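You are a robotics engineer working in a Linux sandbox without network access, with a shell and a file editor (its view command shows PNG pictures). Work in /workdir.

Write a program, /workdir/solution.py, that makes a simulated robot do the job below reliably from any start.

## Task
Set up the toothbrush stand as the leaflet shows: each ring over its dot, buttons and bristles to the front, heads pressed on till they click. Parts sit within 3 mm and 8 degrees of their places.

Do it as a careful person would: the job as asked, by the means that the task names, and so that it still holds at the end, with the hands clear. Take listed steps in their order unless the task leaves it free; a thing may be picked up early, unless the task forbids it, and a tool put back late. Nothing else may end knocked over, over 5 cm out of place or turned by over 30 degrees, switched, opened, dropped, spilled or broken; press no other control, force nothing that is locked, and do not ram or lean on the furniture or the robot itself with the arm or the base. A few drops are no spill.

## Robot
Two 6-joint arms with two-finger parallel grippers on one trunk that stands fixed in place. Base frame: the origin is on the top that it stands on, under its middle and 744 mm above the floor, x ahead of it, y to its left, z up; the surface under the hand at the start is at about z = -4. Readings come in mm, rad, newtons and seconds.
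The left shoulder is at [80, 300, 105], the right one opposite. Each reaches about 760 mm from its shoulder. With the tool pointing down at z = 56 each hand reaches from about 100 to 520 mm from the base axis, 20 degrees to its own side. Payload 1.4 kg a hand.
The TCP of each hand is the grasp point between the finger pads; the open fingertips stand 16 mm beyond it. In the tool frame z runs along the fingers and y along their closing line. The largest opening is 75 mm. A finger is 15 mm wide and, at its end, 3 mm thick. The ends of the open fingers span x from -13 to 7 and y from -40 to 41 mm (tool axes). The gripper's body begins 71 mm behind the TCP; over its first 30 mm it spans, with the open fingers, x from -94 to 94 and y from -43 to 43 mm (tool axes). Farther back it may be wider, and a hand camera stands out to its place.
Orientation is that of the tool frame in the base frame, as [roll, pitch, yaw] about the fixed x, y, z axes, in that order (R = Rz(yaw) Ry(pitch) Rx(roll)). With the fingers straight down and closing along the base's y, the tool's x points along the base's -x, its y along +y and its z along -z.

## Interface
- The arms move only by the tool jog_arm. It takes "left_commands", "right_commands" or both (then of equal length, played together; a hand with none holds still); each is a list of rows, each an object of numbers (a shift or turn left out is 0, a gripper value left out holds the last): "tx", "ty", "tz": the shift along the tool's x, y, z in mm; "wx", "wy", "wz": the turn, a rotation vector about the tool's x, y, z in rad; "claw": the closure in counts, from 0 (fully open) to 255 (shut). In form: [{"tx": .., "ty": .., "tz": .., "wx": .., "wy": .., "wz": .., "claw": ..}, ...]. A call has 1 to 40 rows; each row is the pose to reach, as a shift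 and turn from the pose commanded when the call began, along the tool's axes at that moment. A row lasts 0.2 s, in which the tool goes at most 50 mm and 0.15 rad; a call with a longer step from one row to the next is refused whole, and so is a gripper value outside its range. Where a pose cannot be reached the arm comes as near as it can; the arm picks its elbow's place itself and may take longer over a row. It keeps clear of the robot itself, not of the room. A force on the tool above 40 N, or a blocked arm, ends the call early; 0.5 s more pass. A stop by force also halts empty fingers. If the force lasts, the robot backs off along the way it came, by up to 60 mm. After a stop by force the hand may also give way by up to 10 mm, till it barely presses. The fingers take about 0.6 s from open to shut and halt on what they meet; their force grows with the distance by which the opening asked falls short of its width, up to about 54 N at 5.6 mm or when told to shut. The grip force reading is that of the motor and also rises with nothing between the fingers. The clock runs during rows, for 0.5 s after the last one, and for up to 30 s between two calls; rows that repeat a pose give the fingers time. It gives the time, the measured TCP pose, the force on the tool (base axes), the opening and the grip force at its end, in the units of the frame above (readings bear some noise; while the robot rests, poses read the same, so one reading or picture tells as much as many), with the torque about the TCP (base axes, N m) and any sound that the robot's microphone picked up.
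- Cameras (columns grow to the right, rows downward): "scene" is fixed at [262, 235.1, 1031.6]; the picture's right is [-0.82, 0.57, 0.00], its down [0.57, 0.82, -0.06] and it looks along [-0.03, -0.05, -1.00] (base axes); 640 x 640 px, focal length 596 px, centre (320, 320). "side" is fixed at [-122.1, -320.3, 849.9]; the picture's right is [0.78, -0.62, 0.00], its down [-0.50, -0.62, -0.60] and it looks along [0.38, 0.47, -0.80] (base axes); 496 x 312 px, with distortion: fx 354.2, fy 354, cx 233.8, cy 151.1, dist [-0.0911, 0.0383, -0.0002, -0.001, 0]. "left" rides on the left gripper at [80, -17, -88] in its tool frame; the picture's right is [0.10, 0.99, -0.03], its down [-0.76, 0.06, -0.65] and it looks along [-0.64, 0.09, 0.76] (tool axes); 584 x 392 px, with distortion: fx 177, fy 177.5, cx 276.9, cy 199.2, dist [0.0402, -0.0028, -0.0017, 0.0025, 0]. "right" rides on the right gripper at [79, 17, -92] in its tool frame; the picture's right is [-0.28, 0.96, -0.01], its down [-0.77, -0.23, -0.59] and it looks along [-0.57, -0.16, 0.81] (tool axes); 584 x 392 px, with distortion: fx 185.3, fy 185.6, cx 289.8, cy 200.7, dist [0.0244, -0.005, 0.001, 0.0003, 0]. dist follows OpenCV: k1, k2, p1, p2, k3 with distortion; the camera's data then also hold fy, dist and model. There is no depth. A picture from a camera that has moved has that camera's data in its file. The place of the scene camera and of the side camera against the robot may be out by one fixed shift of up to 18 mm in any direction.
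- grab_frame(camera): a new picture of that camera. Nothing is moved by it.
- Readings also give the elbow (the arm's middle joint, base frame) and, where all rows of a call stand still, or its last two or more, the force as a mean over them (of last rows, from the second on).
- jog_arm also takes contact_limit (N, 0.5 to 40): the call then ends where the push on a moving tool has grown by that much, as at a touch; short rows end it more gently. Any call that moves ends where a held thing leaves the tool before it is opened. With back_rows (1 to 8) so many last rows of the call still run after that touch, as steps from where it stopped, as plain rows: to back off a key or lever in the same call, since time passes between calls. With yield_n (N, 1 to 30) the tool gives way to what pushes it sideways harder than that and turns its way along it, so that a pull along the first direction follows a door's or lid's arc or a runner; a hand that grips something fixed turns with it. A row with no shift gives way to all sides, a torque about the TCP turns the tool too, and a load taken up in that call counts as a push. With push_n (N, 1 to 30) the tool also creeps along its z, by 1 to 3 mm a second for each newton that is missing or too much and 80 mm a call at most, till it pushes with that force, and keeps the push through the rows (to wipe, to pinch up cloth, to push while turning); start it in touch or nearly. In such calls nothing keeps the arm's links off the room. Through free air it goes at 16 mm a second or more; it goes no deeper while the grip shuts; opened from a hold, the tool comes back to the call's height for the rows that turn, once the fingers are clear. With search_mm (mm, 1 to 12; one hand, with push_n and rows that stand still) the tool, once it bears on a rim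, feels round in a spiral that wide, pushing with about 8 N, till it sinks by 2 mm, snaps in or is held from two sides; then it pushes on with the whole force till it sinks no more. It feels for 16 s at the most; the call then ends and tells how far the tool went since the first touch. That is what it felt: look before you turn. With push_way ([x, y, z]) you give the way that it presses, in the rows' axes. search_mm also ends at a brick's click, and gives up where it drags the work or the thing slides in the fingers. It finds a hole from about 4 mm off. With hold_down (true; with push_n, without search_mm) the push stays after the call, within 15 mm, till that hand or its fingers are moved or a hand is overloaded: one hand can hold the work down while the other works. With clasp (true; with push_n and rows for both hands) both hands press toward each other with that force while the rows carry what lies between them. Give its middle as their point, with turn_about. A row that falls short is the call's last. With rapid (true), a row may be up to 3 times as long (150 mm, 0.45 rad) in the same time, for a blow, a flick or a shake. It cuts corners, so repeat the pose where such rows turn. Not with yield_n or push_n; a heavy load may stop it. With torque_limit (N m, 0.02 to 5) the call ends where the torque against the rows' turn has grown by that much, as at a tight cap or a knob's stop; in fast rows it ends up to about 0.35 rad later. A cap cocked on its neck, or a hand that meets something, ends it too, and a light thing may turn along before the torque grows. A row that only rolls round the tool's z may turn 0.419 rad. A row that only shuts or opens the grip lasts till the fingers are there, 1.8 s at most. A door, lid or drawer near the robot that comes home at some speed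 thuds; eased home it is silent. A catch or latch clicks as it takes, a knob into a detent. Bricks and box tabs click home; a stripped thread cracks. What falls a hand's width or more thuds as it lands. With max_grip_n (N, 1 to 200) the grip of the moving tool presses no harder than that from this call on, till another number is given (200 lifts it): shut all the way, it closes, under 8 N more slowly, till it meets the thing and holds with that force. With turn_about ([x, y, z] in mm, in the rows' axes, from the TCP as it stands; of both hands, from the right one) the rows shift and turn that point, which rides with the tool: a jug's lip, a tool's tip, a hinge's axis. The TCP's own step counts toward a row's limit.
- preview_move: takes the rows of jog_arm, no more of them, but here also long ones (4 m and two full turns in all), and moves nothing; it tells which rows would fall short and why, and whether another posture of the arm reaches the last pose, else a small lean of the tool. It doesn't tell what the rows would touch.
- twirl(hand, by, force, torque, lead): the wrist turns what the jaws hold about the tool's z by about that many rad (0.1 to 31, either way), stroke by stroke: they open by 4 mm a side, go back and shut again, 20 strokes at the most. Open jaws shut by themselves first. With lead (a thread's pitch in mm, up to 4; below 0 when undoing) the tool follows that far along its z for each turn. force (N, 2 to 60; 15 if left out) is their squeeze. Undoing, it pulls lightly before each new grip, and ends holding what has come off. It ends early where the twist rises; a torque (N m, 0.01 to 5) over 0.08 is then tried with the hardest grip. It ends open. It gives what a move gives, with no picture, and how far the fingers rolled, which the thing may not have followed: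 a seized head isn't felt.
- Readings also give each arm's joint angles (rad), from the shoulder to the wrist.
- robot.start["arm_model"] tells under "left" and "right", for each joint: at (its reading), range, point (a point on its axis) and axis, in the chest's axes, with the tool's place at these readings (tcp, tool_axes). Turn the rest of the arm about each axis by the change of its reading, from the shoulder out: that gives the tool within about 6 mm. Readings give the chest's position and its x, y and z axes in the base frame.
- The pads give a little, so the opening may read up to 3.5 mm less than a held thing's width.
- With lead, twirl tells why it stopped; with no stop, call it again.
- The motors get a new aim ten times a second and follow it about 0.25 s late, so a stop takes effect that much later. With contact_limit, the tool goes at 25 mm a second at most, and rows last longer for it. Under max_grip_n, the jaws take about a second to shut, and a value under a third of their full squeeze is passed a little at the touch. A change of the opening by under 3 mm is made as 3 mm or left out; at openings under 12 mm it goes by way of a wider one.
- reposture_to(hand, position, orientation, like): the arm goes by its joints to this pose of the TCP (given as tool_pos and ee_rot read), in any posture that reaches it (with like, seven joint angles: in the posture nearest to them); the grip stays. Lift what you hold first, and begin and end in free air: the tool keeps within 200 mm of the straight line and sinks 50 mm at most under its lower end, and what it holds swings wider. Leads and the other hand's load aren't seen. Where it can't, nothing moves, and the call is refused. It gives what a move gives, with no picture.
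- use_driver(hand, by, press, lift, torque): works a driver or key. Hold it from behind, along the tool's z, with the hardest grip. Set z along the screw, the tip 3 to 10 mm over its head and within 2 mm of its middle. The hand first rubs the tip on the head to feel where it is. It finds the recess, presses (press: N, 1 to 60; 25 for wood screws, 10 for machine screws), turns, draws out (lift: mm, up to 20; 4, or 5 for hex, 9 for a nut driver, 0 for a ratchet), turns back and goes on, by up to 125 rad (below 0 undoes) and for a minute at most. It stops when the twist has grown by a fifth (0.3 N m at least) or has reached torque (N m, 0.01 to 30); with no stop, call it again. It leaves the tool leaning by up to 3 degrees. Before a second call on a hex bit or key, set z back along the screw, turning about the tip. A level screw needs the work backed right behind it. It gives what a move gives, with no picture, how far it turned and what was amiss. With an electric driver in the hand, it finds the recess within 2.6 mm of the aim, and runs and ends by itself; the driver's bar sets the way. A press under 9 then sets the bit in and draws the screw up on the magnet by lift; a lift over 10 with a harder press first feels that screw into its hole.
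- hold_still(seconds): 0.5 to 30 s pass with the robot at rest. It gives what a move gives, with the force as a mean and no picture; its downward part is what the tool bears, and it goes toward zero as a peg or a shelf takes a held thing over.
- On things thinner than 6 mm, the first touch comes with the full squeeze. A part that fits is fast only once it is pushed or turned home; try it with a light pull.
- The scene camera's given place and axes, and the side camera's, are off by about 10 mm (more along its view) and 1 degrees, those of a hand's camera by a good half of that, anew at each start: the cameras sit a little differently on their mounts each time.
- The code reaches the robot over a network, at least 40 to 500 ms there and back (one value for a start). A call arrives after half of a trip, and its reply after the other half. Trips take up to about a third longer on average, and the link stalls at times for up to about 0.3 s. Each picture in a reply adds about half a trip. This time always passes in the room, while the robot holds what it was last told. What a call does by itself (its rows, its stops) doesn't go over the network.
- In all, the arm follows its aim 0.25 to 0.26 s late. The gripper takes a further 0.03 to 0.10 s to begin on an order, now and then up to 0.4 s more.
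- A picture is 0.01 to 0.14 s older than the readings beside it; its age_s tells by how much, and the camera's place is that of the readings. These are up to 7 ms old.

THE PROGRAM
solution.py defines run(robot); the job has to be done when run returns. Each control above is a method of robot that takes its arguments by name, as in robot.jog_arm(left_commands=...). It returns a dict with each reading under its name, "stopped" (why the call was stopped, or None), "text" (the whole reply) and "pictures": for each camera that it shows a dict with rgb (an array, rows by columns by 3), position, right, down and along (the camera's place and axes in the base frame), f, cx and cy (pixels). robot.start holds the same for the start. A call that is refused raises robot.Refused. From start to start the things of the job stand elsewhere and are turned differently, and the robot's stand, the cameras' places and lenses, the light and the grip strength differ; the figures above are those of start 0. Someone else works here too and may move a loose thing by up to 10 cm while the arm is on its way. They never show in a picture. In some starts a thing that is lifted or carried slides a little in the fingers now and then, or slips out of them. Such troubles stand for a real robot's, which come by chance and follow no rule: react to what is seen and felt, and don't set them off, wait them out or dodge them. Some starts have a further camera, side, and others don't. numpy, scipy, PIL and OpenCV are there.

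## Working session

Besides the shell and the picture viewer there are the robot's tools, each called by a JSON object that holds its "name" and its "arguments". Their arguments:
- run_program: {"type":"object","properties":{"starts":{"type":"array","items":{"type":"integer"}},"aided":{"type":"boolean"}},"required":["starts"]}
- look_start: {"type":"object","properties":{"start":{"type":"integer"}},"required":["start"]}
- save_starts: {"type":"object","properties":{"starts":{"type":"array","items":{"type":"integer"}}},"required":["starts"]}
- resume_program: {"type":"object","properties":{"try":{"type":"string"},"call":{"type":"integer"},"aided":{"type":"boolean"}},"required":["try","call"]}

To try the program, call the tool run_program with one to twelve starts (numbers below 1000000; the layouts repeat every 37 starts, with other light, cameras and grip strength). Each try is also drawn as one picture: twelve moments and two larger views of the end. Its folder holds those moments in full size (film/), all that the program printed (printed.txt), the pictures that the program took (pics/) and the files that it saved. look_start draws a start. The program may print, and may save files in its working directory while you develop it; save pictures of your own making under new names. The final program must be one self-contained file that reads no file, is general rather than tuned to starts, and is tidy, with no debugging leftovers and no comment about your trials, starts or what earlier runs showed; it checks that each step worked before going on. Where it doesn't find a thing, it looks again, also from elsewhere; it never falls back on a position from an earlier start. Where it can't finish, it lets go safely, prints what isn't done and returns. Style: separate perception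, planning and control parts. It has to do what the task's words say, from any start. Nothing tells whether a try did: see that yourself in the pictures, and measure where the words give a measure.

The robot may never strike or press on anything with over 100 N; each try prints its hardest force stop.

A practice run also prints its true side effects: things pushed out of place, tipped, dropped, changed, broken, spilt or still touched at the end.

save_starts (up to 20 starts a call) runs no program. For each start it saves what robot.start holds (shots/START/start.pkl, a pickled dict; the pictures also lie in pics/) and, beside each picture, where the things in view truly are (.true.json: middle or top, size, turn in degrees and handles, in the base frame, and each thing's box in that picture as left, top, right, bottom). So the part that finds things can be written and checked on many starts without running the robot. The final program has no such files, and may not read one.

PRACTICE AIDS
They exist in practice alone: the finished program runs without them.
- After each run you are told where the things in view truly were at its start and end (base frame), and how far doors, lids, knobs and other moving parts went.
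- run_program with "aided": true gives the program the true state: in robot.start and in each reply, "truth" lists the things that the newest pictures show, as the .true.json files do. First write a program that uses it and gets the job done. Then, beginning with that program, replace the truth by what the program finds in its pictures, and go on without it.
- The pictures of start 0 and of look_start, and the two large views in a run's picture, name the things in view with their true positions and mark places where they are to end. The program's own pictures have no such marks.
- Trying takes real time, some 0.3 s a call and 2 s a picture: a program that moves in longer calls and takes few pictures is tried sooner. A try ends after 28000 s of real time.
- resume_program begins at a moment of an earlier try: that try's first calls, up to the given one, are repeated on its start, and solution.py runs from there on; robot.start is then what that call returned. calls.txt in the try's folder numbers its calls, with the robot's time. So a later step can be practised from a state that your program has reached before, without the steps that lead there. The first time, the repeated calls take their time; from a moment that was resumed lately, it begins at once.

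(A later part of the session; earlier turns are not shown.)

```bash
cd /workdir && cat src/24_find.py src/26_scene.py
```

```text
# ======================================================================================
# Perception: finding the stand and the parts
# ======================================================================================

@dataclass(eq=False)
class Part:
    """A part as it was last seen."""
    kind: Kind
    colour: str
    shape: Shape
    pose: np.ndarray
    score: float = 0.0

    def __str__(self):
        return f"{self.colour} {self.kind.name}"

    @property
    def middle(self):
        return apply(self.pose, self.shape.middle)

    @property
    def lying(self):
        return abs(self.pose[2, 2]) < 0.7

    def hides(self, eye, points):
        rays, offset = unit(points - eye), self.middle - eye
        if (norm(np.cross(rays, offset)) > self.shape.middle[2] + self.kind.radius).all():
            return np.zeros(len(points), bool)
        return self.shape.hides(unapply(self.pose, eye), unapply(self.pose, points), 1.0)

    def overlaps(self, other):
        mine, theirs = (apply(part.pose, part.shape.discs[:, :3]) for part in (self, other))
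        return (norm(mine[:, None] - theirs) < 0.6 * (self.shape.discs[:, 6:7] + other.shape.discs[:, 6])).any()


class Site:
    """The stand and the board under it. The stand's x points to its front, its y to the robot's right."""

    BOARD_THICKNESS, BOARD_BORDER = 9.0, 8.0

    def __init__(self, pose, scale, dot_colours):
        self.pose, self.scale, self.dot_colours = pose, scale, dot_colours
        self.shape = stand_shape(scale)
        self.board_pose, self.board_edges = pose, (np.inf, np.inf, np.inf)

    def spot(self, point):
        return self.pose @ make_pose(position=self.scale * np.array(point))

    def inside_board(self, points):
        """How far points lie inside the board's front, left and right edge."""
        front, right, _ = np.moveaxis(unapply(self.board_pose, points), -1, 0)
        return np.min([edge - out for edge, out in zip(self.board_edges, (front, -right, right))], 0)

    def floor(self, points):
        return self.board_pose[2, 3] - self.BOARD_THICKNESS * self.scale * (self.inside_board(points) < 0)

    def under_stand(self, points):
        return (abs(unapply(self.pose, points)[..., :2]) < self.scale * np.add(PLATE_CORNER, PLATE[0][0] - 3)).all(-1)

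    def far_off(self, points):
        """Which points lie so far from the board that walls may stand there."""
        return (self.inside_board(points) < -240) | (unapply(self.board_pose, points)[..., 0] < -380)

    def next_door(self, points):
        """Which points lie left of the board, where the table goes on to the next work place."""
        front, right, _ = np.moveaxis(unapply(self.board_pose, points), -1, 0)
        return (right < -self.board_edges[1] - 45) & (front > -190)

    def in_work_area(self, points):
        before_board = unapply(self.board_pose, points)[..., 0] > self.board_edges[0] + 25
        return ~self.far_off(points) & (before_board | ~self.next_door(points))


def best_views(views, point, count):
    seeing = [view for view in views if open_to_view(view, point + circle(8, 0, around(4)), ()).sum() > 2]
    return sorted(seeing, key=lambda view: norm(view.eye - point) / view.focal[0])[:count]


def find_stand(views, palette):
    """Looks for a long white plate with three dots of different colours."""
    step = 3.0
    grid = level_grid((40, -650), (600, 650), step, PLATE_TOP)
    tints, counts = common_tints(views, grid)
    plates = ndimage.binary_fill_holes((palette.likeness("white", tints) > 0.5) & (counts > 1))
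    plates = cv2.morphologyEx(plates.astype(np.uint8), cv2.MORPH_OPEN,
                              cv2.getStructuringElement(cv2.MORPH_ELLIPSE, (17, 17)))
    labels, count = ndimage.label(plates)
    for label in range(1, count + 1):
        centre, sides, angle = cv2.minAreaRect(grid[labels == label, :2].astype(np.float32))
        scale = max(sides) / (2 * (PLATE_CORNER[1] + PLATE[0][0]))
        if not (0.8 < scale < 1.25 and 2.3 < max(sides) / min(sides) < 4):
            continue
        near = best_views(views, np.r_[centre, PLATE_TOP], 14)
        front = np.radians(angle) + np.pi / 2 * (sides[0] > sides[1])
        fits = [fit_outline(stand_shape(scale), make_pose(rot_z(front + flip), np.r_[centre, height]), near,
                            np.diag([8, 8, 8, 0, 0, 0.05]), reach=7, growth=0.05)
                for flip in (0, np.pi) for height in (-6, 2, 10)]
        fit = max(fits, key=lambda fit: fit.support)
        dots = apply(fit.pose, scale * fit.growth * (DOTS[:, None] + circle(4, 0, around(8))))
        colours = np.median(common_tints(near, dots)[0], 1)
        likeness = np.array([palette.likeness(name, colours) for name in palette.DOT_COLOURS])
        if likeness.max(1).min() > 0.5:
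            names = [palette.DOT_COLOURS[k] for k in likeness.argmax(0)]
            palette.colours.update(zip(names, colours))
            return Site(fit.pose, scale * fit.growth, names)
    return None


def find_board(views, palette, site):
    """Finds the light border of the board around the stand, and the colours of board and table."""
    distances, edges, insides, outsides = np.arange(0, 300, 1.5), [], [], []
    for direction, start, widths in (((1, 0, 0), 58, (-250, 250)), ((0, -1, 0), 200, (-200, 40)),
                                     ((0, 1, 0), 200, (-40, 200))):
        lines = ((start + distances)[:, None, None] * np.array(direction)
                 + np.linspace(*widths, 60)[:, None] * np.cross(UP, direction))
        profile = np.median(common_tints(views, apply(site.pose, site.scale * lines))[0], 1)
        rise = (profile[4:] - profile[:-4]) @ [0, -1, 10]
        border = np.argmax(rise > min(0.25, 0.6 * rise.max())) + 3
        edges.append(site.scale * (start + distances[border] + site.BOARD_BORDER))
        insides.append(profile[max(border - 40, 0):border - 2])
        outsides.append(profile[border + 12:border + 28])
    site.board_edges = tuple(edges)
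    palette.colours.update(board=np.median(np.vstack(insides), 0), table=np.median(np.vstack(outsides), 0))


def resting_pose(part, rotation, spot):
    """The pose in which a part, so turned, has its middle over a spot of the floor."""
    lowest = (part.shape.creases[:, 0] @ rotation[2]).min()
    return make_pose(rotation, spot - np.r_[(rotation @ part.shape.middle)[:2], lowest])


def lying_turn(kind, direction, roll=0.0):
    return rot_z(direction) @ rot_y(np.pi / 2 - kind.taper) @ rot_z(roll)


def colour_contrast(part, views, palette, others=(), shifts=np.zeros((1, 3)), band=0.0):
    """How much more of a part's colour lies just inside its outline than outside, for some shifts of it."""
    total, weight = np.zeros(len(shifts)), 1e-6
    for view in views:
        points, outward = part.shape.outline(unapply(part.pose, view.eye), marks=False)
        every = slice(None, None, len(points) // 40 + 1)
        points, outward = apply(part.pose, points[every]), outward[every] @ part.pose[:3, :3].T
        seen, pixel = open_to_view(view, points, others), view.pixel_size(part.middle)
        if seen.sum() > 5:
            step = outward[seen] * max(band, 1.6 * pixel, 1.4)
            pixels = view.project(np.vstack([points[seen] - step, points[seen] + step]) + shifts[:, None])
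            contrast = palette.contrast(part.colour, *np.hsplit(view.sample(view.tints, pixels), 2))
            one_sided = norm(contrast @ (outward[seen] - outward[seen].mean(0))) / seen.sum()
            worth = seen.mean() * min(1.0, 1.2 / pixel) ** 2
            total, weight = total + worth * (contrast.mean(1) - 0.7 * one_sided), weight + worth
    return total / max(weight, 0.3)


def align_by_colour(part, spot, lying, views, palette, others):
    """The best resting pose of a part near a spot."""
    def trial(direction, centre, along, across):
        rotation = lying_turn(part.kind, direction) if lying else part.pose[:3, :3]
        shifts = level_grid((-2, -2), (3, 3), 1, 0).reshape(-1, 3) * [along, across, 0] @ rot_z(direction).T
        moved = replace(part, pose=resting_pose(part, rotation, centre))
        scores = colour_contrast(moved, views, palette, others, shifts, band=0.8 * across)
        return scores.max(), direction, centre + shifts[scores.argmax()], rotation

    across = 0.3 * part.kind.radius
    along, turn = max(across, 0.25 * part.shape.middle[2] * lying), np.pi / 8
    trials = [trial(direction, spot, along, across) for direction in around(16 if lying else 1)]
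    for _ in range(3):
        _, direction, centre, _ = max(trials, key=lambda row: row[0])
        along, across, turn = 0.55 * along, 0.55 * across, 0.5 * turn
        trials = [trial(direction + side * turn, centre, along, across) for side in ((-1, 0, 1) if lying else (0,))]
    score, _, centre, rotation = max(trials, key=lambda row: row[0])
    return replace(part, pose=resting_pose(part, rotation, centre), score=score)


def turned_on_axis(part, angle):
    return replace(part, pose=part.pose @ make_pose(rot_z(angle)))


def face_forward(part, views, others):
    """A handle or head turned about its axis to where its dark panel or its blue bristles show."""
    angles, scale = around(72), part.shape.scale
    if part.kind is HANDLE:
        marked = circle(HANDLE.radius, np.linspace(55, 90, 5)[:, None], angles)
        plain = circle(HANDLE.radius - 1, np.linspace(106, 114, 5)[:, None], angles)
    else:
        marked = circle(np.linspace(5, 8.5, 5)[:, None], BRUSH_HEIGHT, angles)
        plain = circle(np.linspace(-2.5, -0.5, 5)[:, None], BRUSH_HEIGHT, angles)
    points = apply(part.pose, scale * np.vstack([marked, plain]))
    total, weight = np.zeros(72), np.full(72, 0.1)
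    for view in views:
        step = np.subtract(*view.sample(view.tints, view.project(points)).reshape(2, 5, 72, 3).mean(1))
        worth = open_to_view(view, points[2], others) * open_to_view(view, points[7], others) / view.pixel_size(points[2, 0]) ** 2
        if part.kind is HANDLE:
            facing = (unit(view.eye - points[2]) * (circle(1, 0, angles) @ part.pose[:3, :3].T)).sum(1)
            worth, sign = worth * np.maximum(facing - 0.12, 0), np.clip(step @ [-2, 2, -10] - 0.6, -0.4, 0.4)
        else:
            sign = step @ [-1, 1, 0]
        total, weight = total + worth * sign, weight + worth
    return turned_on_axis(part, angles[ndimage.gaussian_filter1d(total / weight, 5, mode="wrap").argmax()])


def follow_bristles(part, views):
    """A head turned a little, so that its brush runs along the stripes between the tufts."""
    turns = np.linspace(-0.35, 0.35, 71)
    strength = np.zeros(len(turns))
    for view in views:
        sight = unit(unapply(part.pose, view.eye) - part.shape.scale * BRUSH_HEIGHT * UP)
        stripes = circle(5.0, np.linspace(3.6, 7.8, 6)[:, None], np.arctan2(sight[1], -sight[2]) + np.linspace(-1, 1, 25))
        stripes = part.shape.scale * (stripes @ rot_y(np.pi / 2).T + BRUSH_HEIGHT * UP).reshape(-1, 3)
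        middle = stripes.mean(0)
        points = apply(part.pose, middle + (stripes - middle) @ rot_z(-turns))
        grey = view.sample(view.levels, view.project(points))[..., 0].reshape(len(turns), 6, 25)
        strength += (np.diff(grey.mean(1)) ** 2).mean(1) * (1 - sight[0] ** 2)
    part = turned_on_axis(part, turns[ndimage.gaussian_filter1d(strength, 5).argmax()])
    part.dbg = strength.max()
    return part


def resting_freedom(part, shift=3.0):
    """The likely errors of a part that rests on the floor."""
    freedom = np.diag([shift, shift, 0.7, 0, 0, 0.3 * (part.lying or part.kind.keyed)])
    if part.lying:
        freedom[3:, 3] = 0.3 * part.kind.keyed * part.pose[:3, 2]
        freedom[3:, 4] = 0.02 * np.cross(UP, part.pose[:3, 2])
    return freedom


def sharpen(part, views, palette, others, freedom, reach=3.0):
    """A part fitted to the edges in some pictures, and scored by its edges and its colour."""
    fit = fit_outline(part.shape, part.pose, views, freedom, others, reach)
    part = replace(part, pose=fit.pose)
    part.score = np.sqrt(max(colour_contrast(part, views, palette, others)[0], 0) * max(fit.support - 0.25, 0) / 0.75)
    part.dbg = (colour_contrast(part, views, palette, others)[0], fit.support)
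    return part


def find_parts(wanted, views, palette, site, known=()):
    """Looks all over the work area for loose parts of some kinds and colours; the likeliest come first."""
    step = 3.0
    ground = level_grid((-110, site.pose[1, 3] - 600), (640, site.pose[1, 3] + 600), step, 0)
    ground[..., 2] = site.floor(ground)
    overhead = functools.cache(lambda height: common_tints(views, ground + height * UP))
    found = []
    for (kind, colour), lying in itertools.product(dict.fromkeys(wanted), (False, True)):
        model = Part(kind, colour, part_shape(kind, site.scale), site.pose)
        height = 1.3 * kind.radius if lying else kind.plainest
        tints, counts = overhead(min((8, 24, 64, 110), key=lambda level: abs(level - height)))
        patch, around_it = (cv2.GaussianBlur(tints, (0, 0), share * kind.radius / step) for share in (0.4, 2.0))
        blobs = palette.contrast(colour, patch, around_it) * (counts > 0)
        for part in known:
            blobs *= norm(ground[..., :2] - part.middle[:2]) > part.kind.radius
        blobs = cv2.GaussianBlur(blobs.astype(np.float32), (0, 0), 0.5 * kind.radius / step)
        blobs -= cv2.GaussianBlur(blobs, (0, 0), 2.0 * kind.radius / step)
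        peaks = (blobs == ndimage.maximum_filter(blobs, int(2 * kind.radius / step) | 1)) & (blobs > 0.1)
        peaks &= site.in_work_area(ground) & ~site.under_stand(ground)
        guesses = []
        for rank, spot in enumerate(ground[peaks][np.argsort(-blobs[peaks])][:10 if lying else 40]):
            near = best_views(views, spot + 0.6 * height * UP, 8)
            guesses.append((align_by_colour(model, spot, lying, near, palette, known), near, rank))
        for guess, near, rank in sorted(guesses, key=lambda row: -row[0].score)[:8]:
            if guess.score > 0.15:
                if kind.keyed:
                    guess = face_forward(sharpen(guess, near, palette, known, resting_freedom(guess)), views, known)
                found.append(sharpen(guess, near, palette, known, resting_freedom(guess)))
                found[-1].rank = rank
    return sorted(found, key=lambda part: -part.score)


# ======================================================================================
# Perception: what is known of the work place
# ======================================================================================

class Scene:
    """The site, the parts found so far, and whatever else stands around."""

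    SURE, LIKELY = 0.5, 0.3

    def __init__(self, site, palette):
        self.site, self.palette = site, palette
        self.kit = ([(CUP, "mint")] * 2 + [(HANDLE, "white")] * 3 + [(HEAD, "white")] * 3 + [(COVER, "blue")] * 3
                    + [(RING, colour) for colour in site.dot_colours])
        self.parts = []
        self.clutter = []

    def others(self, part):
        return [other for other in self.parts if other is not part]

    def missing(self):
        wanted = list(self.kit)
        for part in self.parts:
            wanted.remove((part.kind, part.colour))
        return wanted

    def is_new(self, guess):
        """Whether a guess is of a missing sort and leaves room for the known parts."""
        return (guess.kind, guess.colour) in self.missing() and not any(guess.overlaps(part) for part in self.parts)

    def discover(self, views):
        """Adds the missing parts that the pictures show for sure, and returns the doubtful guesses."""
        guesses = find_parts(self.missing(), views, self.palette, self.site, self.parts)
        doubtful, count = [], len(self.parts)
        for guess in filter(self.is_new, guesses):
            guess = self.settle_on_floor(guess, best_views(views, guess.middle, 8))
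            (self.parts if guess.score > self.SURE else doubtful).append(guess)
        if self.missing() and len(self.parts) > count:
            return self.discover(views)
        return [guess for guess in doubtful if guess.score > self.LIKELY]

    def settle_on_floor(self, part, views):
        """The best of the ways in which a part can rest where it was seen: either end up, or lying either way."""
        others = [other for other in self.others(part) if not other.overlaps(part)]
        spot = np.r_[part.middle[:2], self.site.floor(part.middle)]
        direction = heading(part.pose[:3, 2])
        turns = ([lying_turn(part.kind, direction + flip) for flip in (0, np.pi)] if part.lying
                 else [np.eye(3), rot_x(np.pi)][:1 + (part.kind in (COVER, CUP))])
        choices = []
        for turn in turns:
            choice = replace(part, pose=resting_pose(part, turn, spot))
            if part.kind.keyed:
                choice = face_forward(sharpen(choice, views, self.palette, others, resting_freedom(choice)), views, others)
            choices.append(sharpen(choice, views, self.palette, others, resting_freedom(choice)))
        return max(choices, key=lambda choice: choice.score - 0.1 * (choice.pose[2, 2] < -0.7))

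    def levelling(self, views):
        """The small turn of all that was seen which makes the floor level and the handles plumb."""
        centre = self.site.pose[:3, 3]
        rows = [[0, 1 / 0.005, 0, 0], [0, 0, 1 / 0.003, 0]]
        for part in self.parts:
            sway = 0.03 * (part.kind is HANDLE and not part.lying)
            pose = fit_outline(part.shape, part.pose, best_views(views, part.middle, 12),
                               np.diag([3, 3, 3, sway, sway, 0.1]), self.others(part), 2.5).pose
            rise = apply(pose, part.shape.creases[:, 0])[:, 2].min() - self.site.floor(part.middle)
            rows.append(np.r_[1, (part.middle - centre)[:2], rise] / 0.7)
            if sway:
                rows += list(np.c_[np.eye(3)[1:], -pose[:2, 2]] / 0.004)
        rows, weights = np.array(rows), np.ones((len(rows), 1))
        for _ in range(5):
            plane = np.linalg.lstsq(weights * rows[:, :3], weights * rows[:, 3:])[0]
            weights = (1 + (rows[:, :3] @ plane - rows[:, 3:]) ** 2 / 4) ** -0.5
        return turned_about(centre, [-plane[2, 0], plane[1, 0], 0])

    def refit(self, views):
        site = self.site
        site.pose = site.board_pose = fit_outline(site.shape, site.pose, best_views(views, site.pose[:3, 3], 14),
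                                                  np.diag([2, 2, 2, 0, 0, 0.02]), reach=2).pose
        self.parts = [self.settle_on_floor(part, best_views(views, part.middle, 8)) for part in self.parts]

    def out_of_place(self, view):
        """The parts that a picture should show plainly, but does not."""
        gone = []
        for part in self.parts:
            points = apply(part.pose, part.shape.outline(unapply(part.pose, view.eye), marks=False)[0])
            if (view.pixel_size(part.middle) < 1.8 and len(points) > 5
                    and open_to_view(view, points, self.others(part)).mean() > 0.7
                    and sharpen(part, [view], self.palette, self.others(part), 2 * np.eye(6, 3)).score < 0.15):
                gone.append(part)
        return gone

    def map_clutter(self, views, landmarks):
        """Notes, as outlines with heights, the leaflet, the handles' holders and other things nearby."""
        site, level = self.site, self.site.pose[2, 3]
        local = unapply(site.pose, landmarks)
        loose = np.array([norm(landmarks[:, :2] - part.middle[:2]) < 45 for part in self.parts]).any(0)
        raised = (local[:, 2] > 15) & ~loose
        behind = raised & (site.inside_board(landmarks) > 0) & (local[:, 0] < -190)
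        self.clutter = [(point + circle(35, 0, around(8)), point[2] + 15)
                        for point in landmarks[raised & ~site.in_work_area(landmarks) & ~behind]]
        self.clutter += [(part.middle + circle(20, 0, around(12)), level + 13) for part in self.parts
                         if part.kind is HANDLE and not part.lying]
        slope, foot = stats.siegelslopes(local[behind, 0], local[behind, 2])
        sheet = local[behind & (abs(local[:, 0] - foot - slope * local[:, 2]) < 5)]
        left, right = sheet[:, 1].min() - 35, sheet[:, 1].max() + 35
        for height in np.arange(0, sheet[:, 2].max() + 30, 6):
            strip = itertools.product((foot + slope * height, foot + slope * height - 150), (left, right), (0,))
            self.clutter.append((apply(site.pose, list(strip)), level + height + 6))
        ground = level_grid((-110, site.pose[1, 3] - 660), (640, site.pose[1, 3] + 660), 6, level + 15)
        tints, counts = common_tints(views, ground)
        cloth = ndimage.binary_opening((self.palette.likeness("blue", tints) > 0.5) & (counts > 0), iterations=4)
        depths = 6 * ndimage.distance_transform_edt(cloth)
        self.clutter += [(point + circle(5, 0, around(4)), level + min(15 + depth, 60))
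                         for point, depth in zip(ground[cloth], depths[cloth])]
```

```bash
cd /workdir && cat src/30_plan.py src/32_grips.py
```

```text
# ======================================================================================
# Planning: free room, paths and viewpoints
# ======================================================================================

READY, ASIDE = np.array([0, -0.6, 1.7, 1.3, 0, 0]), np.array([1.3, -0.6, 1.7, 1.3, 0, 0])
MIRRORS = {"left": np.ones(6), "right": np.array([-1, 1, 1, 1, -1, -1])}
TOUR = np.array([(0, -0.1, 1.4, 1.3, 0, 0), (-0.4, -0.5, 1.7, 1.4, 0, 0), (-1, -0.2, 1.6, 1.3, -0.4, 0.6),
                 (-0.9, -0.3, 1.9, 1.3, -1, 1.7), (-0.4, -0.2, 1.7, 1.3, -0.6, 1.3), (-0.2, -0.4, 1.7, 1.3, -0.3, 0.9),
                 (0, -0.1, 1.45, 1.3, 0.6, 1.1), (0.2, -0.7, 1.9, 1.3, 0.9, 0.1), (-0.9, 0, 1.35, 1.2, 0, 0),
                 (-0.6, 0.2, 1.2, 1.3, 0.3, -0.8), (-0.2, -0.1, 1.7, 1.4, 0.9, -0.8), (0, -0.5, 1.95, 1.3, 0.7, -1.5),
                 (0.2, -0.2, 1.8, 1.3, 0.8, -1.8), (0.2, -0.3, 1.7, 1.3, 0.3, -0.9)])
SIDE_TOUR = np.array([(1.1, -0.6, 2.05, 1.3, 1, -1.7), (0.7, -0.1, 1.6, 1.3, 0.5, -0.8),
                      (1.5, -0.1, 1.7, 1.3, 0.7, -1.3), (1.2, -0.4, 1.7, 1.3, 0.2, -1)])


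class Terrain:
    """The heights of all that stands around, grown by several margins."""

    STEP, LOW, HIGH = 2.0, np.array([-400, -1050]), np.array([900, 1050])
    MARGINS = np.array([0, 2, 4, 6, 8, 12, 16, 22])
    TALL = 2000

    def __init__(self, scene):
        self.scene = scene
        site, ground = scene.site, level_grid(self.LOW, self.HIGH, self.STEP, 0)
        self.floor = np.float32(site.floor(ground))
        at_home = (abs(ground[..., 1]) < 440) & (ground[..., 0] < 440)
        self.fixed = np.float32(np.select([site.far_off(ground) & ~at_home & ~site.next_door(ground),
                                           ~site.in_work_area(ground)], [self.TALL, self.floor + 130], -self.TALL))
        robot = [(circle(radius, 0, around(16)), top) for radius, top in ((58, 50), (36, 105), (30, self.TALL))]
        for foot in ((60, 300, 0), (60, -300, 0)):
            robot += [(foot + circle(1, 0, around(4)) * [57, 150, 0], 5), (foot + circle(40, 0, around(16)), 120)]
        self.fixed = np.maximum(self.fixed, self.paint(robot + scene.clutter))
        self.layers = None

    def paint(self, slabs):
        heights = np.full(self.floor.shape, -self.TALL, np.float32)
        for outline, top in sorted(slabs, key=lambda slab: slab[1]):
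            cells = np.int32(16 * (outline[:, :2] - self.LOW) / self.STEP)[:, ::-1].copy()
            cv2.fillConvexPoly(heights, cv2.convexHull(cells), float(top), shift=4)
        return heights

    def with_things(self, parts, clouds=()):
        """The terrain with the stand, some parts and some convex clouds of points on it."""
        site = self.scene.site
        clouds = list(clouds) + [apply(site.pose, site.shape.creases[:, 0])]
        for spots, size in ((SOCKETS, SOCKET_SIZE), (CUP_SEATS, CUP_SEAT_SIZE)):
            clouds += list(apply(site.pose, site.scale * (spots[:, None] + circle(*size, around(16)))))
        for part in parts:
            clouds += list(apply(part.pose, part.shape.rims()))
        terrain = copy.copy(self)
        heights = np.maximum(self.fixed, self.paint([(cloud, cloud[:, 2].max() + 1) for cloud in clouds]))
        layers = []
        for margin in range(2, self.MARGINS[-1] + 1, 2):
            brush = cv2.MORPH_RECT if margin % 4 == 0 else cv2.MORPH_CROSS
            heights = cv2.dilate(heights, cv2.getStructuringElement(brush, (3, 3)))
            if margin in self.MARGINS:
                layers.append(heights.ravel() + margin)
        terrain.layers = np.array(layers)
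        return terrain

    def room(self, clouds):
        """For each cloud of points, the margin that it keeps from things and its height over the floor."""
        index = np.clip(np.rint((clouds[..., :2] - np.float32(self.LOW)) / self.STEP).astype(np.int32),
                        0, np.int32(self.floor.shape) - 1)
        cells, heights = index[..., 0] * self.floor.shape[1] + index[..., 1], clouds[..., 2]
        close = heights <= self.layers[-1][cells]
        passed = np.full(cells.shape, len(self.layers), np.int8)
        passed[close] = (heights[close] > self.layers[:, cells[close]]).sum(0)
        return self.MARGINS[passed.min(1)], (heights - self.floor.ravel()[cells]).min(1)


class Reach:
    """What one arm can do in a terrain, with a given opening and load. The load is a cloud in the tool's frame."""

    LEVERS = np.array([380, 330, 330, 220, 170, 100])

    def __init__(self, calibration, shape, terrain, opening, load=None):
        self.calibration, self.kinematics = calibration, calibration.kinematics
        self.shape, self.terrain, self.opening, self.load = shape, terrain, opening, load
        self.random = np.random.default_rng(0)

    def room(self, joints):
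        """For each posture, the margin that the arm keeps from things and its height over the floor."""
        margins, heights = np.zeros(len(joints)), np.zeros(len(joints))
        for first in range(0, len(joints), 200):
            batch = slice(first, first + 200)
            tools = self.calibration.tool_at(joints[batch])
            hand, links = self.shape.skin(joints[batch], tools, self.opening)
            if self.load is not None:
                hand = np.concatenate([hand, apply_all(tools, self.load)], 1)
            margins[batch], heights[batch] = self.terrain.room(np.concatenate([hand, links], 1))
            margins[batch] *= self.shape.gap_to_links(joints[batch], hand[:, ::5]) > 12
        return margins * (self.kinematics.slack(joints) > 0), heights

    def clearance(self, joints):
        return np.minimum(*self.room(joints))

    def travel(self, first, second):
        return norm((first - second) * self.LEVERS)

    def detours(self, joints):
        """Postures above a posture, with the hand tipped outward as its height needs."""
        tool, outward = self.calibration.tool_at(joints), circle(1, 0, joints[0])
        poses = [shifted(turned_about(tool[:3, 3], tip * np.cross(outward, UP)) @ tool, rise * UP - back * outward)
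                 for rise, tip, back in itertools.product((40, 90, 150, 220), (0, 0.3, 0.6), (0, 70))]
        return np.vstack([self.calibration.joints_for(np.array(poses)), np.r_[joints[0], READY[1:]]])

    def path(self, start, goal):
        """The shortest chain of postures that keeps well clear; near its ends it may be as close as they are."""
        scattered = self.random.uniform([0, -0.9, 0.8, 0.4, -0.8, -1.5], [1, 0.5, 2.2, 1.45, 0.8, 1.5], (30, 6))
        scattered[:, 0] = start[0] + scattered[:, 0] * (goal[0] - start[0])
        stops = np.vstack([self.detours(start), self.detours(goal), self.detours((start + goal) / 2), scattered])
        stops = stops[self.kinematics.slack(stops) > 0.04]
        ends = np.array([start, goal])
        close = self.clearance(ends)

        def is_clear(joints, gain):
            away = self.travel(joints[:, None], ends)
            needed = np.minimum(close - 3 - 10 * (close <= 0) + gain * away, self.terrain.MARGINS[-1] * min(1, 5 * gain))
            return self.clearance(joints) >= needed.min(1)

        for gain in (0.2, 0.08, 0.03):
            nodes = np.vstack([ends, stops[is_clear(stops, gain)]])
            costs, checked = self.travel(nodes[:, None], nodes) + 40, set()
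            for _ in range(250):
                parents = dijkstra(costs, indices=1, return_predecessors=True)[1]
                if parents[0] < 0:
                    break
                chain = [0]
                while chain[-1] != 1:
                    chain.append(parents[chain[-1]])
                for a, b in (pair for pair in itertools.pairwise(chain) if pair not in checked):
                    if not is_clear(np.linspace(nodes[a], nodes[b], int(costs[a, b] / 10)), gain).all():
                        costs[a, b] = costs[b, a] = np.inf
                        break
                    checked.add((a, b))
                else:
                    return nodes[chain[1:]]
        raise Trouble("there is no clear way for the arm")

    def viewpoint(self, lens, here, target, size, liking, lowest):
        """The best posture from which the camera sees a ball around a target, with its cost.

        The liking gives costs for offsets from the target to the camera. The hand keeps above a lowest height.
        """
        count, pick = 5000, self.random.uniform
        rotations = (rot_z(heading(target - self.kinematics.base) + pick(-0.7, 0.7, count))
                     @ rot_y(np.pi - pick(-0.5, 1.3, count)) @ rot_x(pick(-0.9, 0.9, count)) @ rot_z(pick(-1.9, 1.9, count)))
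        distances = np.exp(pick(np.log(65), np.log(420), count))
        spots = lens.eye + lens.rays(pick(0.12, 0.88, (count, 2)) * lens.size) * distances[:, None]
        ball = size * np.vstack([np.eye(3), -np.eye(3), np.zeros(3)])
        framed = lens.shows(lens.project(spots[:, None] + ball), 8).all(1)
        tools = make_pose(rotations, target - np.einsum("nij,nj->ni", rotations, spots))
        joints = self.calibration.joints_for(tools)
        offsets = (tools @ lens.pose)[:, :3, 3] - target
        off_centre = norm((lens.project(spots) - lens.centre) / lens.focal)
        costs = liking(offsets) + self.travel(joints, here) / 1500 + 0.25 * off_centre ** 2
        order = np.flatnonzero(framed & (self.kinematics.slack(joints) > 0.08) & (tools[:, 2, 3] > lowest + 10))
        order = order[np.argsort(costs[order])][:400]
        steps = np.linspace((1.5 * size + 10) / distances[order], 1, 40, axis=1)
        margins, heights = self.room(joints[order])
        in_sight = self.terrain.room(target + steps[..., None] * offsets[order, None])[0] > 0
        good = (margins >= 16) & (heights > lowest) & in_sight
        return (costs[order[good][0]], joints[order[good][0]]) if good.any() else (np.inf, None)


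# ======================================================================================
# Planning: grips, and the places of the parts
# ======================================================================================

@dataclass(frozen=True)
class Hold:
    """How a kind of part is held: the height on its axis, how far beyond the TCP that point lies,
    the squeeze, the usual lean of the hand, and how deep the part goes into its seat."""
    height: float
    depth: float
    squeeze: float
    lean: float
    plunge: float


HOLDS = {HANDLE: Hold(92, 6, 200, 0.4, 22), RING: Hold(4.5, 13.5, 15, 0.3, 29), HEAD: Hold(22, 7, 200, 0.3, 20),
         COVER: Hold(19, 9, 10, 0.4, 25), CUP: Hold(64, 0, 15, 0.3, 8)}
LEANS, BEARINGS = np.radians(np.arange(-180, 180, 6)), np.radians(np.arange(0, 360, 7.5))
HOVER, LIFT = 9.0, 25.0


def open_width(part):
    return 2 * max(part.kind.radius * part.shape.scale, 9.5) + 14


def held_width(part):
    radii, heights = np.transpose(part.kind.profile)
    return 2 * part.shape.scale * np.interp(HOLDS[part.kind].height, heights, radii)


def all_grips(part):
    """Tool poses in a part's frame, by lean and bearing; the fingers close across its axis."""
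    hold = HOLDS[part.kind]
    rotations = rot_z(BEARINGS) @ rot_y(np.pi - LEANS)[:, None]
    depth = max(hold.depth, 19 - part.kind.radius) if part.lying else hold.depth
    return make_pose(rotations, hold.height * part.shape.scale * UP - depth * rotations[..., 2])


def grip_costs(reach, part, pose, rise):
    """How awkward each grip is with a part in a pose, and lifted from there; infinite where it cannot be done."""
    grips = all_grips(part)
    x, _, z = np.moveaxis(apply_all(invert(grips[:, 0]), part.shape.rims().reshape(-1, 3)), 2, 0)
    fits_hand = ~((z < -60) & ((x < 12) | (x > 55))).any(1)
    tools = pose @ grips
    joints, lifted = (reach.calibration.joints_for(shifted(tools, height * UP)) for height in (0, rise))
    slack = np.minimum(reach.kinematics.slack(joints), reach.kinematics.slack(lifted))
    slant = abs(tools[..., 2, 1])
    able = (slack > 0.06) & (tools[..., 2, 2] < 0.3) & (slant < 0.25) & (reach.travel(joints, lifted) < 40 + 4 * rise)
    able &= fits_hand[:, None]
    margins, heights = reach.room(joints[able])
    costs = np.full(able.shape, np.inf)
    costs[able] = np.where((margins > 0) & (heights > -0.8), 12 / np.maximum(margins, 1) ** 1.5, np.inf)
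    costs[able] += 0.4 * np.maximum(1.5 - heights, 0) + 0.04 / slack[able] + 3 * slant[able] + 0.4 * joints[able, 4] ** 4
    return costs + (norm(pose[:2, 3] - reach.kinematics.base[:2]) / 530) ** 6


@dataclass
class Transfer:
    """A plan to move a part: the hand, the tool's pose in the part's frame, and the pose that the part is left in."""
    cost: float
    hand: str
    grip: np.ndarray
    goal: np.ndarray


def plan_transfer(reaches, part, seat, rises, keep_facing):
    """The easiest way to take a part and put it on a seat, if possible facing as the seat does."""
    spins = wrap(BEARINGS[None] - BEARINGS[:, None])
    extra = (keep_facing * (1.8 * (abs(spins) > 0.01) + 0.8 * abs(spins))
             + 0.8 * abs(LEANS - HOLDS[part.kind].lean)[:, None, None])
    plans = []
    for hand, reach in reaches.items():
        costs = grip_costs(reach, part, part.pose, rises[0])[:, :, None] + extra
        if np.isfinite(costs).any():
            costs = costs + grip_costs(reach, part, seat, rises[1])[:, None]
        lean, take, put = np.unravel_index(costs.argmin(), costs.shape)
        plans.append(Transfer(costs.min(), hand, all_grips(part)[lean, take], seat @ make_pose(rot_z(spins[take, put]))))
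    return min(plans, key=lambda plan: plan.cost)


def standoff(reach, tool):
    """A posture from which the open hand can slide to a tool pose along a straight line."""
    back = unit(tool[:3, 2] * [-1, -1, 0] + 0.01 * tool[:3, 0])
    best_cost, best = np.inf, None
    for direction in (-tool[:3, 2], UP, unit(back + UP), back):
        distances = np.arange(0, 121, 6.0)
        joints = reach.calibration.joints_for(shifted(tool, distances[:, None] * direction))
        joints = joints[np.logical_and.accumulate(reach.kinematics.slack(joints) > 0.03)]
        margins, heights = reach.room(joints)
        for k in range(4, len(joints)):
            squeezed = (margins[:k] < min(margins[0], 4)).any()
            cost = distances[k] / 60 + 16 / max(min(margins[k], heights[k], 16), 0.1) + 20 * squeezed
            if cost < best_cost:
                best_cost, best = cost, joints[k]
    if best is None:
        raise Trouble("there is no room to draw the hand back")
    return best


@dataclass(eq=False)
class Place:
    """Where a part belongs: at a spot of the stand, or at a spot on the handle of the places below it."""
    kind: Kind
    colour: str
    side: str
    spot: np.ndarray
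    below: tuple = ()
    part: Part = None
    done: bool = False
    tries: int = 0

    def __str__(self):
        return f"{self.colour} {self.kind.name} ({self.side})"

    def seat(self, site):
        origin = self.below[0].part.pose if self.below else site.pose
        return make_pose(site.pose[:3, :3], origin[:3, 3]) @ make_pose(position=site.scale * self.spot)


def leaflet_places(site, parts):
    """All places in the leaflet's order. Within a step, the one farthest from the loose parts comes first."""
    places = [Place(CUP, "mint", side, spot) for side, spot in zip(HANDS, CUP_SEATS)]
    for side, socket, dot in zip(("left", "middle", "right"), SOCKETS, site.dot_colours):
        column = ()
        for kind, colour, spot in ((HANDLE, "white", socket), (RING, dot, (0, 0, 125)), (HEAD, "white", (0, 0, 134)),
                                   (COVER, "blue", (1.2, 0, 183))):
            column += (Place(kind, colour, side, np.array(spot), column),)
        places += column

    def rank(place):
        spot = site.spot((place.below + (place,))[0].spot)[:3, 3]
        way = sum(norm(part.middle - spot) for part in parts if part.kind is place.kind)
        return (HANDLE, RING, HEAD, COVER, CUP).index(place.kind), -way

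    return sorted(places, key=rank)
```

```bash
cd /workdir && cat src/50_arm.py src/60_scout.py src/70_job.py
```

```text
# ======================================================================================
# Control: the arms
# ======================================================================================

class Arm:
    """Moves one soft arm. Tool poses that go in and out are true ones, not those of the motors."""

    ROWS_PER_CALL = 40
    STIFFNESS = np.array([100.0, 100.0, 100.0, 10.0, 10.0, 10.0])

    def __init__(self, robot, hand):
        self.robot, self.hand = robot, hand
        self.kinematics = Kinematics(robot.start, hand)
        self.reading = robot.start
        self.command = self.joints
        self.first_picture = robot.start["pictures"].get(hand) or self.picture()
        self.calibration = ArmCalibration(self.kinematics, invert(self.read_pose) @ View(hand, self.first_picture).pose)
        self.shape = ArmShape(self.kinematics, self.calibration.mount)
        self.drag = 1e-3 * np.array([[6, 8, 11, 11, 7, 7], [-6, -10, -10, -15, -7, -7]])

    @property
    def read_pose(self):
        rotation = Rotation.from_euler("xyz", self.reading[self.hand + "_ee_rot"]).as_matrix()
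        return make_pose(rotation, self.reading[self.hand + "_tool_pos"])

    @property
    def joints(self):
        return self.kinematics.solve(self.read_pose)

    @property
    def true_joints(self):
        return self.calibration.true_joints(Posture(self.joints, self.command - self.joints))

    @property
    def tool(self):
        return self.calibration.tool_at(self.true_joints)

    @property
    def opening(self):
        return self.reading[self.hand + "_gripper_width"]

    @property
    def force(self):
        return np.array(self.reading[self.hand + "_wrist_force"])

    def picture(self):
        return self.robot.grab_frame(camera=self.hand)["pictures"][self.hand]

    def clouds(self):
        """The arm as convex clouds of points."""
        return [apply(pose, hull.rim) for hull, pose in self.shape.whole(self.true_joints, self.tool, self.opening)]

    def lens(self):
        """What the camera can see past the fingers, in the tool's frame."""
        view = View(self.hand, self.first_picture)
        view.pose = self.calibration.mount
        view.block([apply(pose, hull.rim) for hull, pose in self.shape.hand(np.eye(4), self.opening)], 3)
        return view

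    def anchor(self):
        """Makes the commanded pose known again, by asking for the present pose outright."""
        self.command = self.joints
        self.reading = self.robot.reposture_to(hand=self.hand, position=self.reading[self.hand + "_tool_pos"],
                                               orientation=self.reading[self.hand + "_ee_rot"],
                                               like=self.reading[self.hand + "_joint angles"])

    def play(self, commands, opening=None, **options):
        """Sends motor postures, one a row."""
        for first in range(0, len(commands), self.ROWS_PER_CALL):
            batch = np.array(commands[first:first + self.ROWS_PER_CALL])
            steps = invert(self.kinematics.pose(self.command)) @ self.kinematics.pose(batch)
            rows = [dict(zip(("tx", "ty", "tz", "wx", "wy", "wz"), row))
                    for row in np.hstack([steps[:, :3, 3], rot_log(steps[:, :3, :3])]).tolist()]
            if opening is not None:
                for row in rows:
                    row["claw"] = float(np.clip((76 - opening) / 0.3, 0, 255))
            self.reading = self.robot.jog_arm(**{self.hand + "_commands": rows}, **options)
            self.command = batch[-1]
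            reasons = [text for key, text in self.reading.items() if text and (key == "stopped" or "out of reach" in key)]
            if reasons:
                self.anchor()
                raise Trouble(f"the {self.hand} arm was stopped: {reasons[0]}")

    def rows_between(self, first, last, stride):
        """Postures from one to another, so spaced that the tool goes one stride in each row."""
        poses = self.kinematics.pose(np.linspace(first, last, 9))
        steps = invert(poses[:-1]) @ poses[1:]
        length = 8 * np.maximum(norm(steps[:, :3, 3]), 330 * norm(rot_log(steps[:, :3, :3]))).max()
        return list(np.linspace(first, last, int(max(length, 250 * abs(last - first).max()) / stride) + 2)[1:])

    def command_for(self, target, motion):
        """The motor command that brings the true joints to a target against their friction."""
        share = np.clip(0.5 + motion / 0.003, 0, 1)
        pull = share * self.drag[0] + (1 - share) * self.drag[1]
        return 2 * target - self.calibration.true_joints(Posture(target, pull)) + pull

    def follow(self, waypoints, stride=35.0, pause=0):
        """Moves through true joint postures, and learns the joints' friction from where it ends."""
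        here, command, rows = self.true_joints, self.command, []
        for target in waypoints:
            motion, here = target - here, target
            rows += [command] * pause * bool(rows) + self.rows_between(command, self.command_for(target, motion), stride)
            command = rows[-1]
        self.play(rows + [command] * 3)
        pull = self.command - self.joints
        for side, moved in enumerate((motion > 0.004, motion < -0.004)):
            self.drag[side] += 0.4 * moved * np.clip(pull - self.drag[side], -0.012, 0.012)

    def settle(self, tool, point=(0, 0, 0), tolerance=0.8, tries=7):
        """Nudges the tool until a point that rides with it is where the tool pose asks; returns the miss."""
        for left in range(tries, -1, -1):
            miss = norm((apply(self.tool, point) - apply(tool, point)) * [1, 1, 0.7])
            if not left or miss < tolerance and norm(rot_log(self.tool[:3, :3].T @ tool[:3, :3])) < 0.02 * tolerance:
                return miss
            self.glide(tool)
            tolerance *= 1.15

    def glide(self, tool, stride=12.0, point=(0, 0, 0)):
        """Moves to a tool pose so that a point that rides with the tool goes straight."""
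        rider = make_pose(position=point)
        here, there = self.tool @ rider, tool @ rider
        length = max(norm(there[:3, 3] - here[:3, 3]), 150 * norm(rot_log(here[:3, :3].T @ there[:3, :3])))
        poses = blend(here, there, np.linspace(0, 1, int(length / 12) + 2)[1:]) @ invert(rider)
        waypoints = self.calibration.joints_for(poses)
        if self.kinematics.slack(waypoints).min() < 0:
            raise Trouble(f"a straight move is out of the {self.hand} arm's reach")
        self.follow(waypoints, stride)

    def set_opening(self, opening, **options):
        self.play([self.command] * 3, opening, **options)

    def press_down(self, tool, most=45.0):
        """Bears down harder and harder over a tool pose until something clicks, then eases off.

        Returns whether the click came.
        """
        trim, push, clicked, easing = np.zeros(6), 3.0, False, False
        while push > -3:
            points, axes, flange = self.kinematics.frames(self.true_joints)
            torques = 1e-3 * max(push, 0) * np.cross(axes, flange[:3, 3] - points) @ UP
            bent = self.true_joints + 0.7 * self.calibration.sag * torques
            height = self.calibration.tool_at(bent)[2, 3] - tool[2, 3]
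            error = self.calibration.joints_for(shifted(tool, height * UP)) - bent
            trim += 0.6 * error
            self.play([self.joints + error + trim - torques / self.STIFFNESS] * 2)
            clicked |= any(sound in str(self.reading.get("heard")) for sound in ("snap", "click"))
            easing |= clicked or push >= most
            debug("   press", push, self.force, self.calibration.tool_at(self.true_joints + 0.7 * self.calibration.sag * torques)[:3, 3] - tool[:3, 3], clicked)
            push += -4 if easing else 3
        return clicked


class Rig:
    """Both arms. One works at a time, while the other waits over its own foot."""

    NARROW, ARM_GAP = 14.0, 112.0

    def __init__(self, robot):
        self.arms = {hand: Arm(robot, hand) for hand in HANDS}
        self.arm = self.arms["left"]
        self.terrain = None
        self.held, self.grip = None, None

    def other(self, arm):
        return self.arms[HANDS[arm.hand == "left"]]

    def unfold(self):
        """Lifts the hands from where they start, and folds the arms."""
        for arm in self.arms.values():
            position = arm.tool[:3, 3]
            outward = unit((position - arm.kinematics.base) * [1, 1, 0])
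            tipped = turned_about(position, 0.55 * np.cross(outward, UP)) @ arm.tool
            arm.glide(shifted(tipped, (255 - position[2]) * UP), stride=20)
            arm.anchor()
            arm.set_opening(self.NARROW)
            arm.follow([np.r_[arm.true_joints[0], READY[1:]], READY], stride=45)

    def look(self):
        arm = self.arm
        view = View(arm.hand, arm.picture())
        joints = arm.kinematics.solve(view.pose @ invert(arm.calibration.stated_mount))
        view.posture, view.opening = Posture(joints, arm.command - joints), arm.opening
        view.pose = arm.calibration.tool_at(arm.calibration.true_joints(view.posture)) @ arm.calibration.mount
        self.mask(view, 2)
        return view

    def mask(self, view, margin):
        """Marks where the robot shows in a picture."""
        arm = self.arms[view.name]
        view.tool = view.pose @ invert(arm.calibration.mount)
        own = arm.shape.hand(view.tool, view.opening) + arm.shape.limbs(arm.calibration.true_joints(view.posture))
        view.block([apply(pose, hull.rim) for hull, pose in own] + self.other(arm).clouds(), margin)

    def reach(self, arm, without=None, opening=None):
        """What an arm can do among the known things, with what it holds."""
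        parts = [part for part in self.terrain.scene.parts if part not in (without, self.held)]
        load = None
        if self.held not in (None, without) and arm is self.arm:
            load = unapply(self.grip, self.held.shape.rims().reshape(-1, 3))
        padding = circle(self.ARM_GAP, self.ARM_GAP, around(8))[:, None]
        terrain = self.terrain.with_things(parts, [np.vstack(cloud + padding) for cloud in self.other(arm).clouds()])
        return Reach(arm.calibration, arm.shape, terrain, opening or arm.opening, load)

    def travel(self, joints):
        self.arm.follow(self.reach(self.arm).path(self.arm.true_joints, joints), 25 if self.held else 38, pause=1)

    def park(self):
        """Folds the working arm, and turns it aside where no wall is near."""
        postures = np.linspace(ASIDE, READY, 5) * MIRRORS[self.arm.hand]
        self.travel(postures[self.reach(self.arm).clearance(postures).argmax()])

    def use(self, hand):
        if hand != self.arm.hand:
            self.park()
            self.arm = self.arms[hand]
        return self.arm


# ======================================================================================
# Control: looking around
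# ======================================================================================

class Scout:
    """Moves the cameras about and keeps the scene up to date."""

    def __init__(self, rig):
        self.rig = rig
        self.scene = None
        self.overview = []

    def tour(self, hand, postures):
        arm = self.rig.arm = self.rig.arms[hand]
        views = []
        for joints in postures:
            arm.follow([joints], stride=45)
            views.append(self.rig.look())
            self.rig.mask(views[-1], 12)
        arm.follow([READY], stride=45)
        return views

    def calibrate(self):
        rig = self.rig
        landmarks = calibrate_arms(self.overview, {hand: arm.calibration for hand, arm in rig.arms.items()})
        for arm in rig.arms.values():
            arm.shape = ArmShape(arm.kinematics, arm.calibration.mount)
        for view in self.overview:
            view.doubt = 0.25
            rig.mask(view, 2)
        return landmarks

    def find_site(self):
        palette = Palette(self.overview, {hand: arm.shape for hand, arm in self.rig.arms.items()})
        for view in self.overview:
            palette.balance(view)
        site = find_stand(self.overview, palette)
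        if site is None:
            raise Trouble("the stand is not in sight")
        find_board(self.overview, palette, site)
        self.scene = Scene(site, palette)
        self.rig.terrain = Terrain(self.scene)

    def survey(self):
        """Looks at the whole work place from high up, calibrates the arms on it and finds the things."""
        rig = self.rig
        for hand in HANDS:
            self.overview += self.tour(hand, TOUR * MIRRORS[hand])
        self.calibrate()
        self.find_site()
        for hand, arm in rig.arms.items():
            postures = SIDE_TOUR * MIRRORS[hand]
            useful = self.scene.site.inside_board(arm.calibration.tool_at(postures)[:, :3, 3]) > -150
            self.overview += self.tour(hand, postures[useful & (rig.reach(arm).clearance(postures) > 16)])
        landmarks = self.calibrate()
        self.find_site()
        scene = self.scene
        doubtful = scene.discover(self.overview)
        motion = scene.levelling(self.overview)
        for thing in self.overview + scene.parts + doubtful:
            thing.pose = motion @ thing.pose
        for arm in rig.arms.values():
            arm.calibration.levelling = motion
        scene.refit(self.overview)
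        scene.parts += filter(scene.is_new, doubtful)
        scene.map_clutter(self.overview, apply(motion, landmarks))
        rig.terrain = Terrain(scene)
        debug("survey", self.overview, scene, *scene.parts)

    def glance(self):
        view = self.rig.look()
        self.scene.palette.balance(view)
        return view

    def look_at(self, target, size, wanted, earlier=(), lowest=30.0, distance=110.0):
        """A picture of a ball around a target, from near a wanted direction but not from those of earlier ones."""
        def liking(offsets):
            directions = unit(offsets)
            repeats = sum(np.maximum(directions @ unit(view.eye - target) - 0.6, 0) for view in earlier)
            return 1.5 * abs(np.log(norm(offsets) / distance)) + 2 * (1 - directions @ wanted) + 4 * repeats

        rig, choices = self.rig, []
        for hand, arm in rig.arms.items():
            cost, joints = rig.reach(arm).viewpoint(arm.lens(), arm.true_joints, target, size, liking, lowest)
            choices.append((cost + 0.5 * (arm is not rig.arm), hand, joints))
        cost, hand, joints = min(choices, key=lambda choice: choice[0])
        if joints is None:
            raise Trouble("no camera can get a clear view")
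        rig.use(hand)
        rig.travel(joints)
        return self.glance()

    def close_ups(self, part, count, lowest):
        """Pictures of a part from different sides, chosen to show which way it faces."""
        target, size, wanted = part.middle, part.shape.middle[2] + 8, UP
        if part.kind is HANDLE:
            target, size, wanted = apply(part.pose, 95 * UP), 55, unit(part.pose[:3, 0] + 0.6 * UP)
        elif part.kind is HEAD:
            target, size = apply(part.pose, 50 * UP), 32
        views = []
        for _ in range(count):
            views.append(self.look_at(target, size, wanted, views, lowest))
        return views

    def study(self, part):
        """Looks closely at a loose part."""
        scene = self.scene
        views = self.close_ups(part, 2, 90)
        debug("study", views, scene, part)
        fresh = scene.settle_on_floor(part, views + best_views(self.overview, part.middle, 4))
        if part.kind is HEAD:
            fresh = follow_bristles(fresh, views)
        part.pose, part.score = fresh.pose, fresh.score
        debug("studied", part)

    def inspect(self, place):
        """Looks closely at a part that was put in its place."""
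        scene, part = self.scene, place.part
        views = self.close_ups(part, 2, 90)
        debug("inspect", views, scene, part)
        freedom = np.diag([2, 2, 2, 0.01, 0.01, 0.2 * part.kind.keyed])
        fresh = sharpen(part, views, scene.palette, scene.others(part), freedom)
        if part.kind is HEAD:
            fresh = follow_bristles(fresh, views)
        part.pose, part.score = fresh.pose, fresh.score
        debug("inspected", part)


# ======================================================================================
# Control: the job
# ======================================================================================

class Job:
    """Brings the parts to their places, one by one."""

    def __init__(self, robot):
        self.rig = Rig(robot)
        self.scout = Scout(self.rig)
        self.places = []

    @property
    def scene(self):
        return self.scout.scene

    def plan(self, part, place):
        reaches = {hand: self.rig.reach(arm, part, open_width(part)) for hand, arm in self.rig.arms.items()}
        rises = (3, 3) if part is place.part else (LIFT, HOLDS[part.kind].plunge + HOVER)
        return plan_transfer(reaches, part, place.seat(self.scene.site), rises, part.kind.keyed)

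    def choose(self, place):
        used = [other.part for other in self.places]
        parts = [part for part in self.scene.parts if (part.kind, part.colour) == (place.kind, place.colour) and part not in used]
        if not parts:
            raise Trouble("none found")
        return min(parts, key=lambda part: self.plan(part, place).cost)

    def take(self, part, transfer):
        rig, arm = self.rig, self.rig.use(transfer.hand)
        tool = part.pose @ transfer.grip
        if arm.opening > open_width(part) + 3:
            arm.set_opening(open_width(part))
        rig.travel(standoff(rig.reach(arm, opening=open_width(part)), tool))
        arm.set_opening(open_width(part))
        debug("standoff", [self.scout.glance()], self.scene, part)
        arm.glide(shifted(tool, 2 * UP))
        miss = arm.settle(tool, (0, 0, 12))
        debug("at grip", [self.scout.glance()], self.scene, part, miss, arm.force)
        arm.set_opening(-1, max_grip_n=HOLDS[part.kind].squeeze)
        debug("gripped", arm.opening, held_width(part), arm.force)
        if not -7 < arm.opening - held_width(part) < 2.5:
            self.let_go(part)
            raise Trouble(f"the fingers missed the {part}")
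        rig.held, rig.grip = part, invert(part.pose) @ arm.tool

    def let_go(self, part):
        rig, arm = self.rig, self.rig.arm
        rig.held = None
        arm.set_opening(open_width(part))
        arm.glide(arm.calibration.tool_at(standoff(rig.reach(arm), arm.tool)))

    def watch_held(self, label):
        rig = self.rig
        view = self.scout.glance()
        rig.held.pose = view.tool @ invert(rig.grip)
        debug(label, [view], self.scene, rig.held, rig.arm.opening, rig.arm.force)

    def fill(self, place):
        rig = self.rig
        part, turning = place.part or self.choose(place), place.part is not None
        if not turning:
            self.scout.study(part)
        transfer = self.plan(part, place)
        debug("plan", str(place), transfer.hand, transfer.cost)
        if not np.isfinite(transfer.cost):
            raise Trouble("no grip")
        self.take(part, transfer)
        arm, plunge = rig.arm, HOLDS[part.kind].plunge
        arm.glide(shifted(arm.tool, (3 if turning else LIFT) * UP))
        self.watch_held("lifted")
        foot = invert(rig.grip)[:3, 3]
        if turning:
            arm.glide(shifted(transfer.goal @ rig.grip, (3 + 9 * (part.kind is HEAD)) * UP), point=foot)
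        else:
            hover = shifted(transfer.goal @ rig.grip, (plunge + HOVER) * UP)
            rig.travel(arm.calibration.joints_for(hover))
            self.watch_held("hover")
            arm.glide(shifted(hover, -(HOVER - 6) * UP))
            debug("entry", arm.settle(shifted(hover, -(HOVER - 2.5) * UP), foot))
            arm.glide(shifted(hover, -(HOVER + 2) * UP))
        tool = shifted(transfer.goal @ rig.grip, 9 * (part.kind is HEAD) * UP)
        arm.glide(tool, 5)
        miss = arm.settle(tool, foot, 1.0, 2)
        self.watch_held(f"down {miss:.1f}")
        if miss > 5:
            raise SystemError("jam")
        facing = abs(heading((invert(place.seat(self.scene.site)) @ transfer.goal)[:3, 0])) < 0.05
        if part.kind is HEAD and facing:
            arm.press_down(tool)
            self.watch_held("pressed")
        place.part = part
        self.let_go(part)
        debug("released", [self.scout.glance()], self.scene, part)
        self.scout.inspect(place)
        error = invert(place.seat(self.scene.site)) @ part.pose
        debug("error", error[:3, 3], np.degrees(heading(error[:3, 0])))
        place.done = facing and (part.kind is not HANDLE or abs(heading(error[:3, 0])) < 0.07) or not part.kind.keyed

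    def run(self):
        self.rig.unfold()
        self.scout.survey()
        self.places = leaflet_places(self.scene.site, self.scene.parts)
        for place in self.places:
            while not place.done and place.tries < 3 and all(other.done for other in place.below):
                place.tries += 1
                try:
                    self.fill(place)
                except Trouble as trouble:
                    print(f"{place}: {trouble}")
                    debug("trouble", [self.scout.glance()], self.scene, str(trouble))
                    if self.rig.held:
                        self.scene.parts.remove(self.rig.held)
                        self.rig.held = None
                    place.tries += 1
        self.rig.park()


def run(robot):
    Job(robot).run()
```

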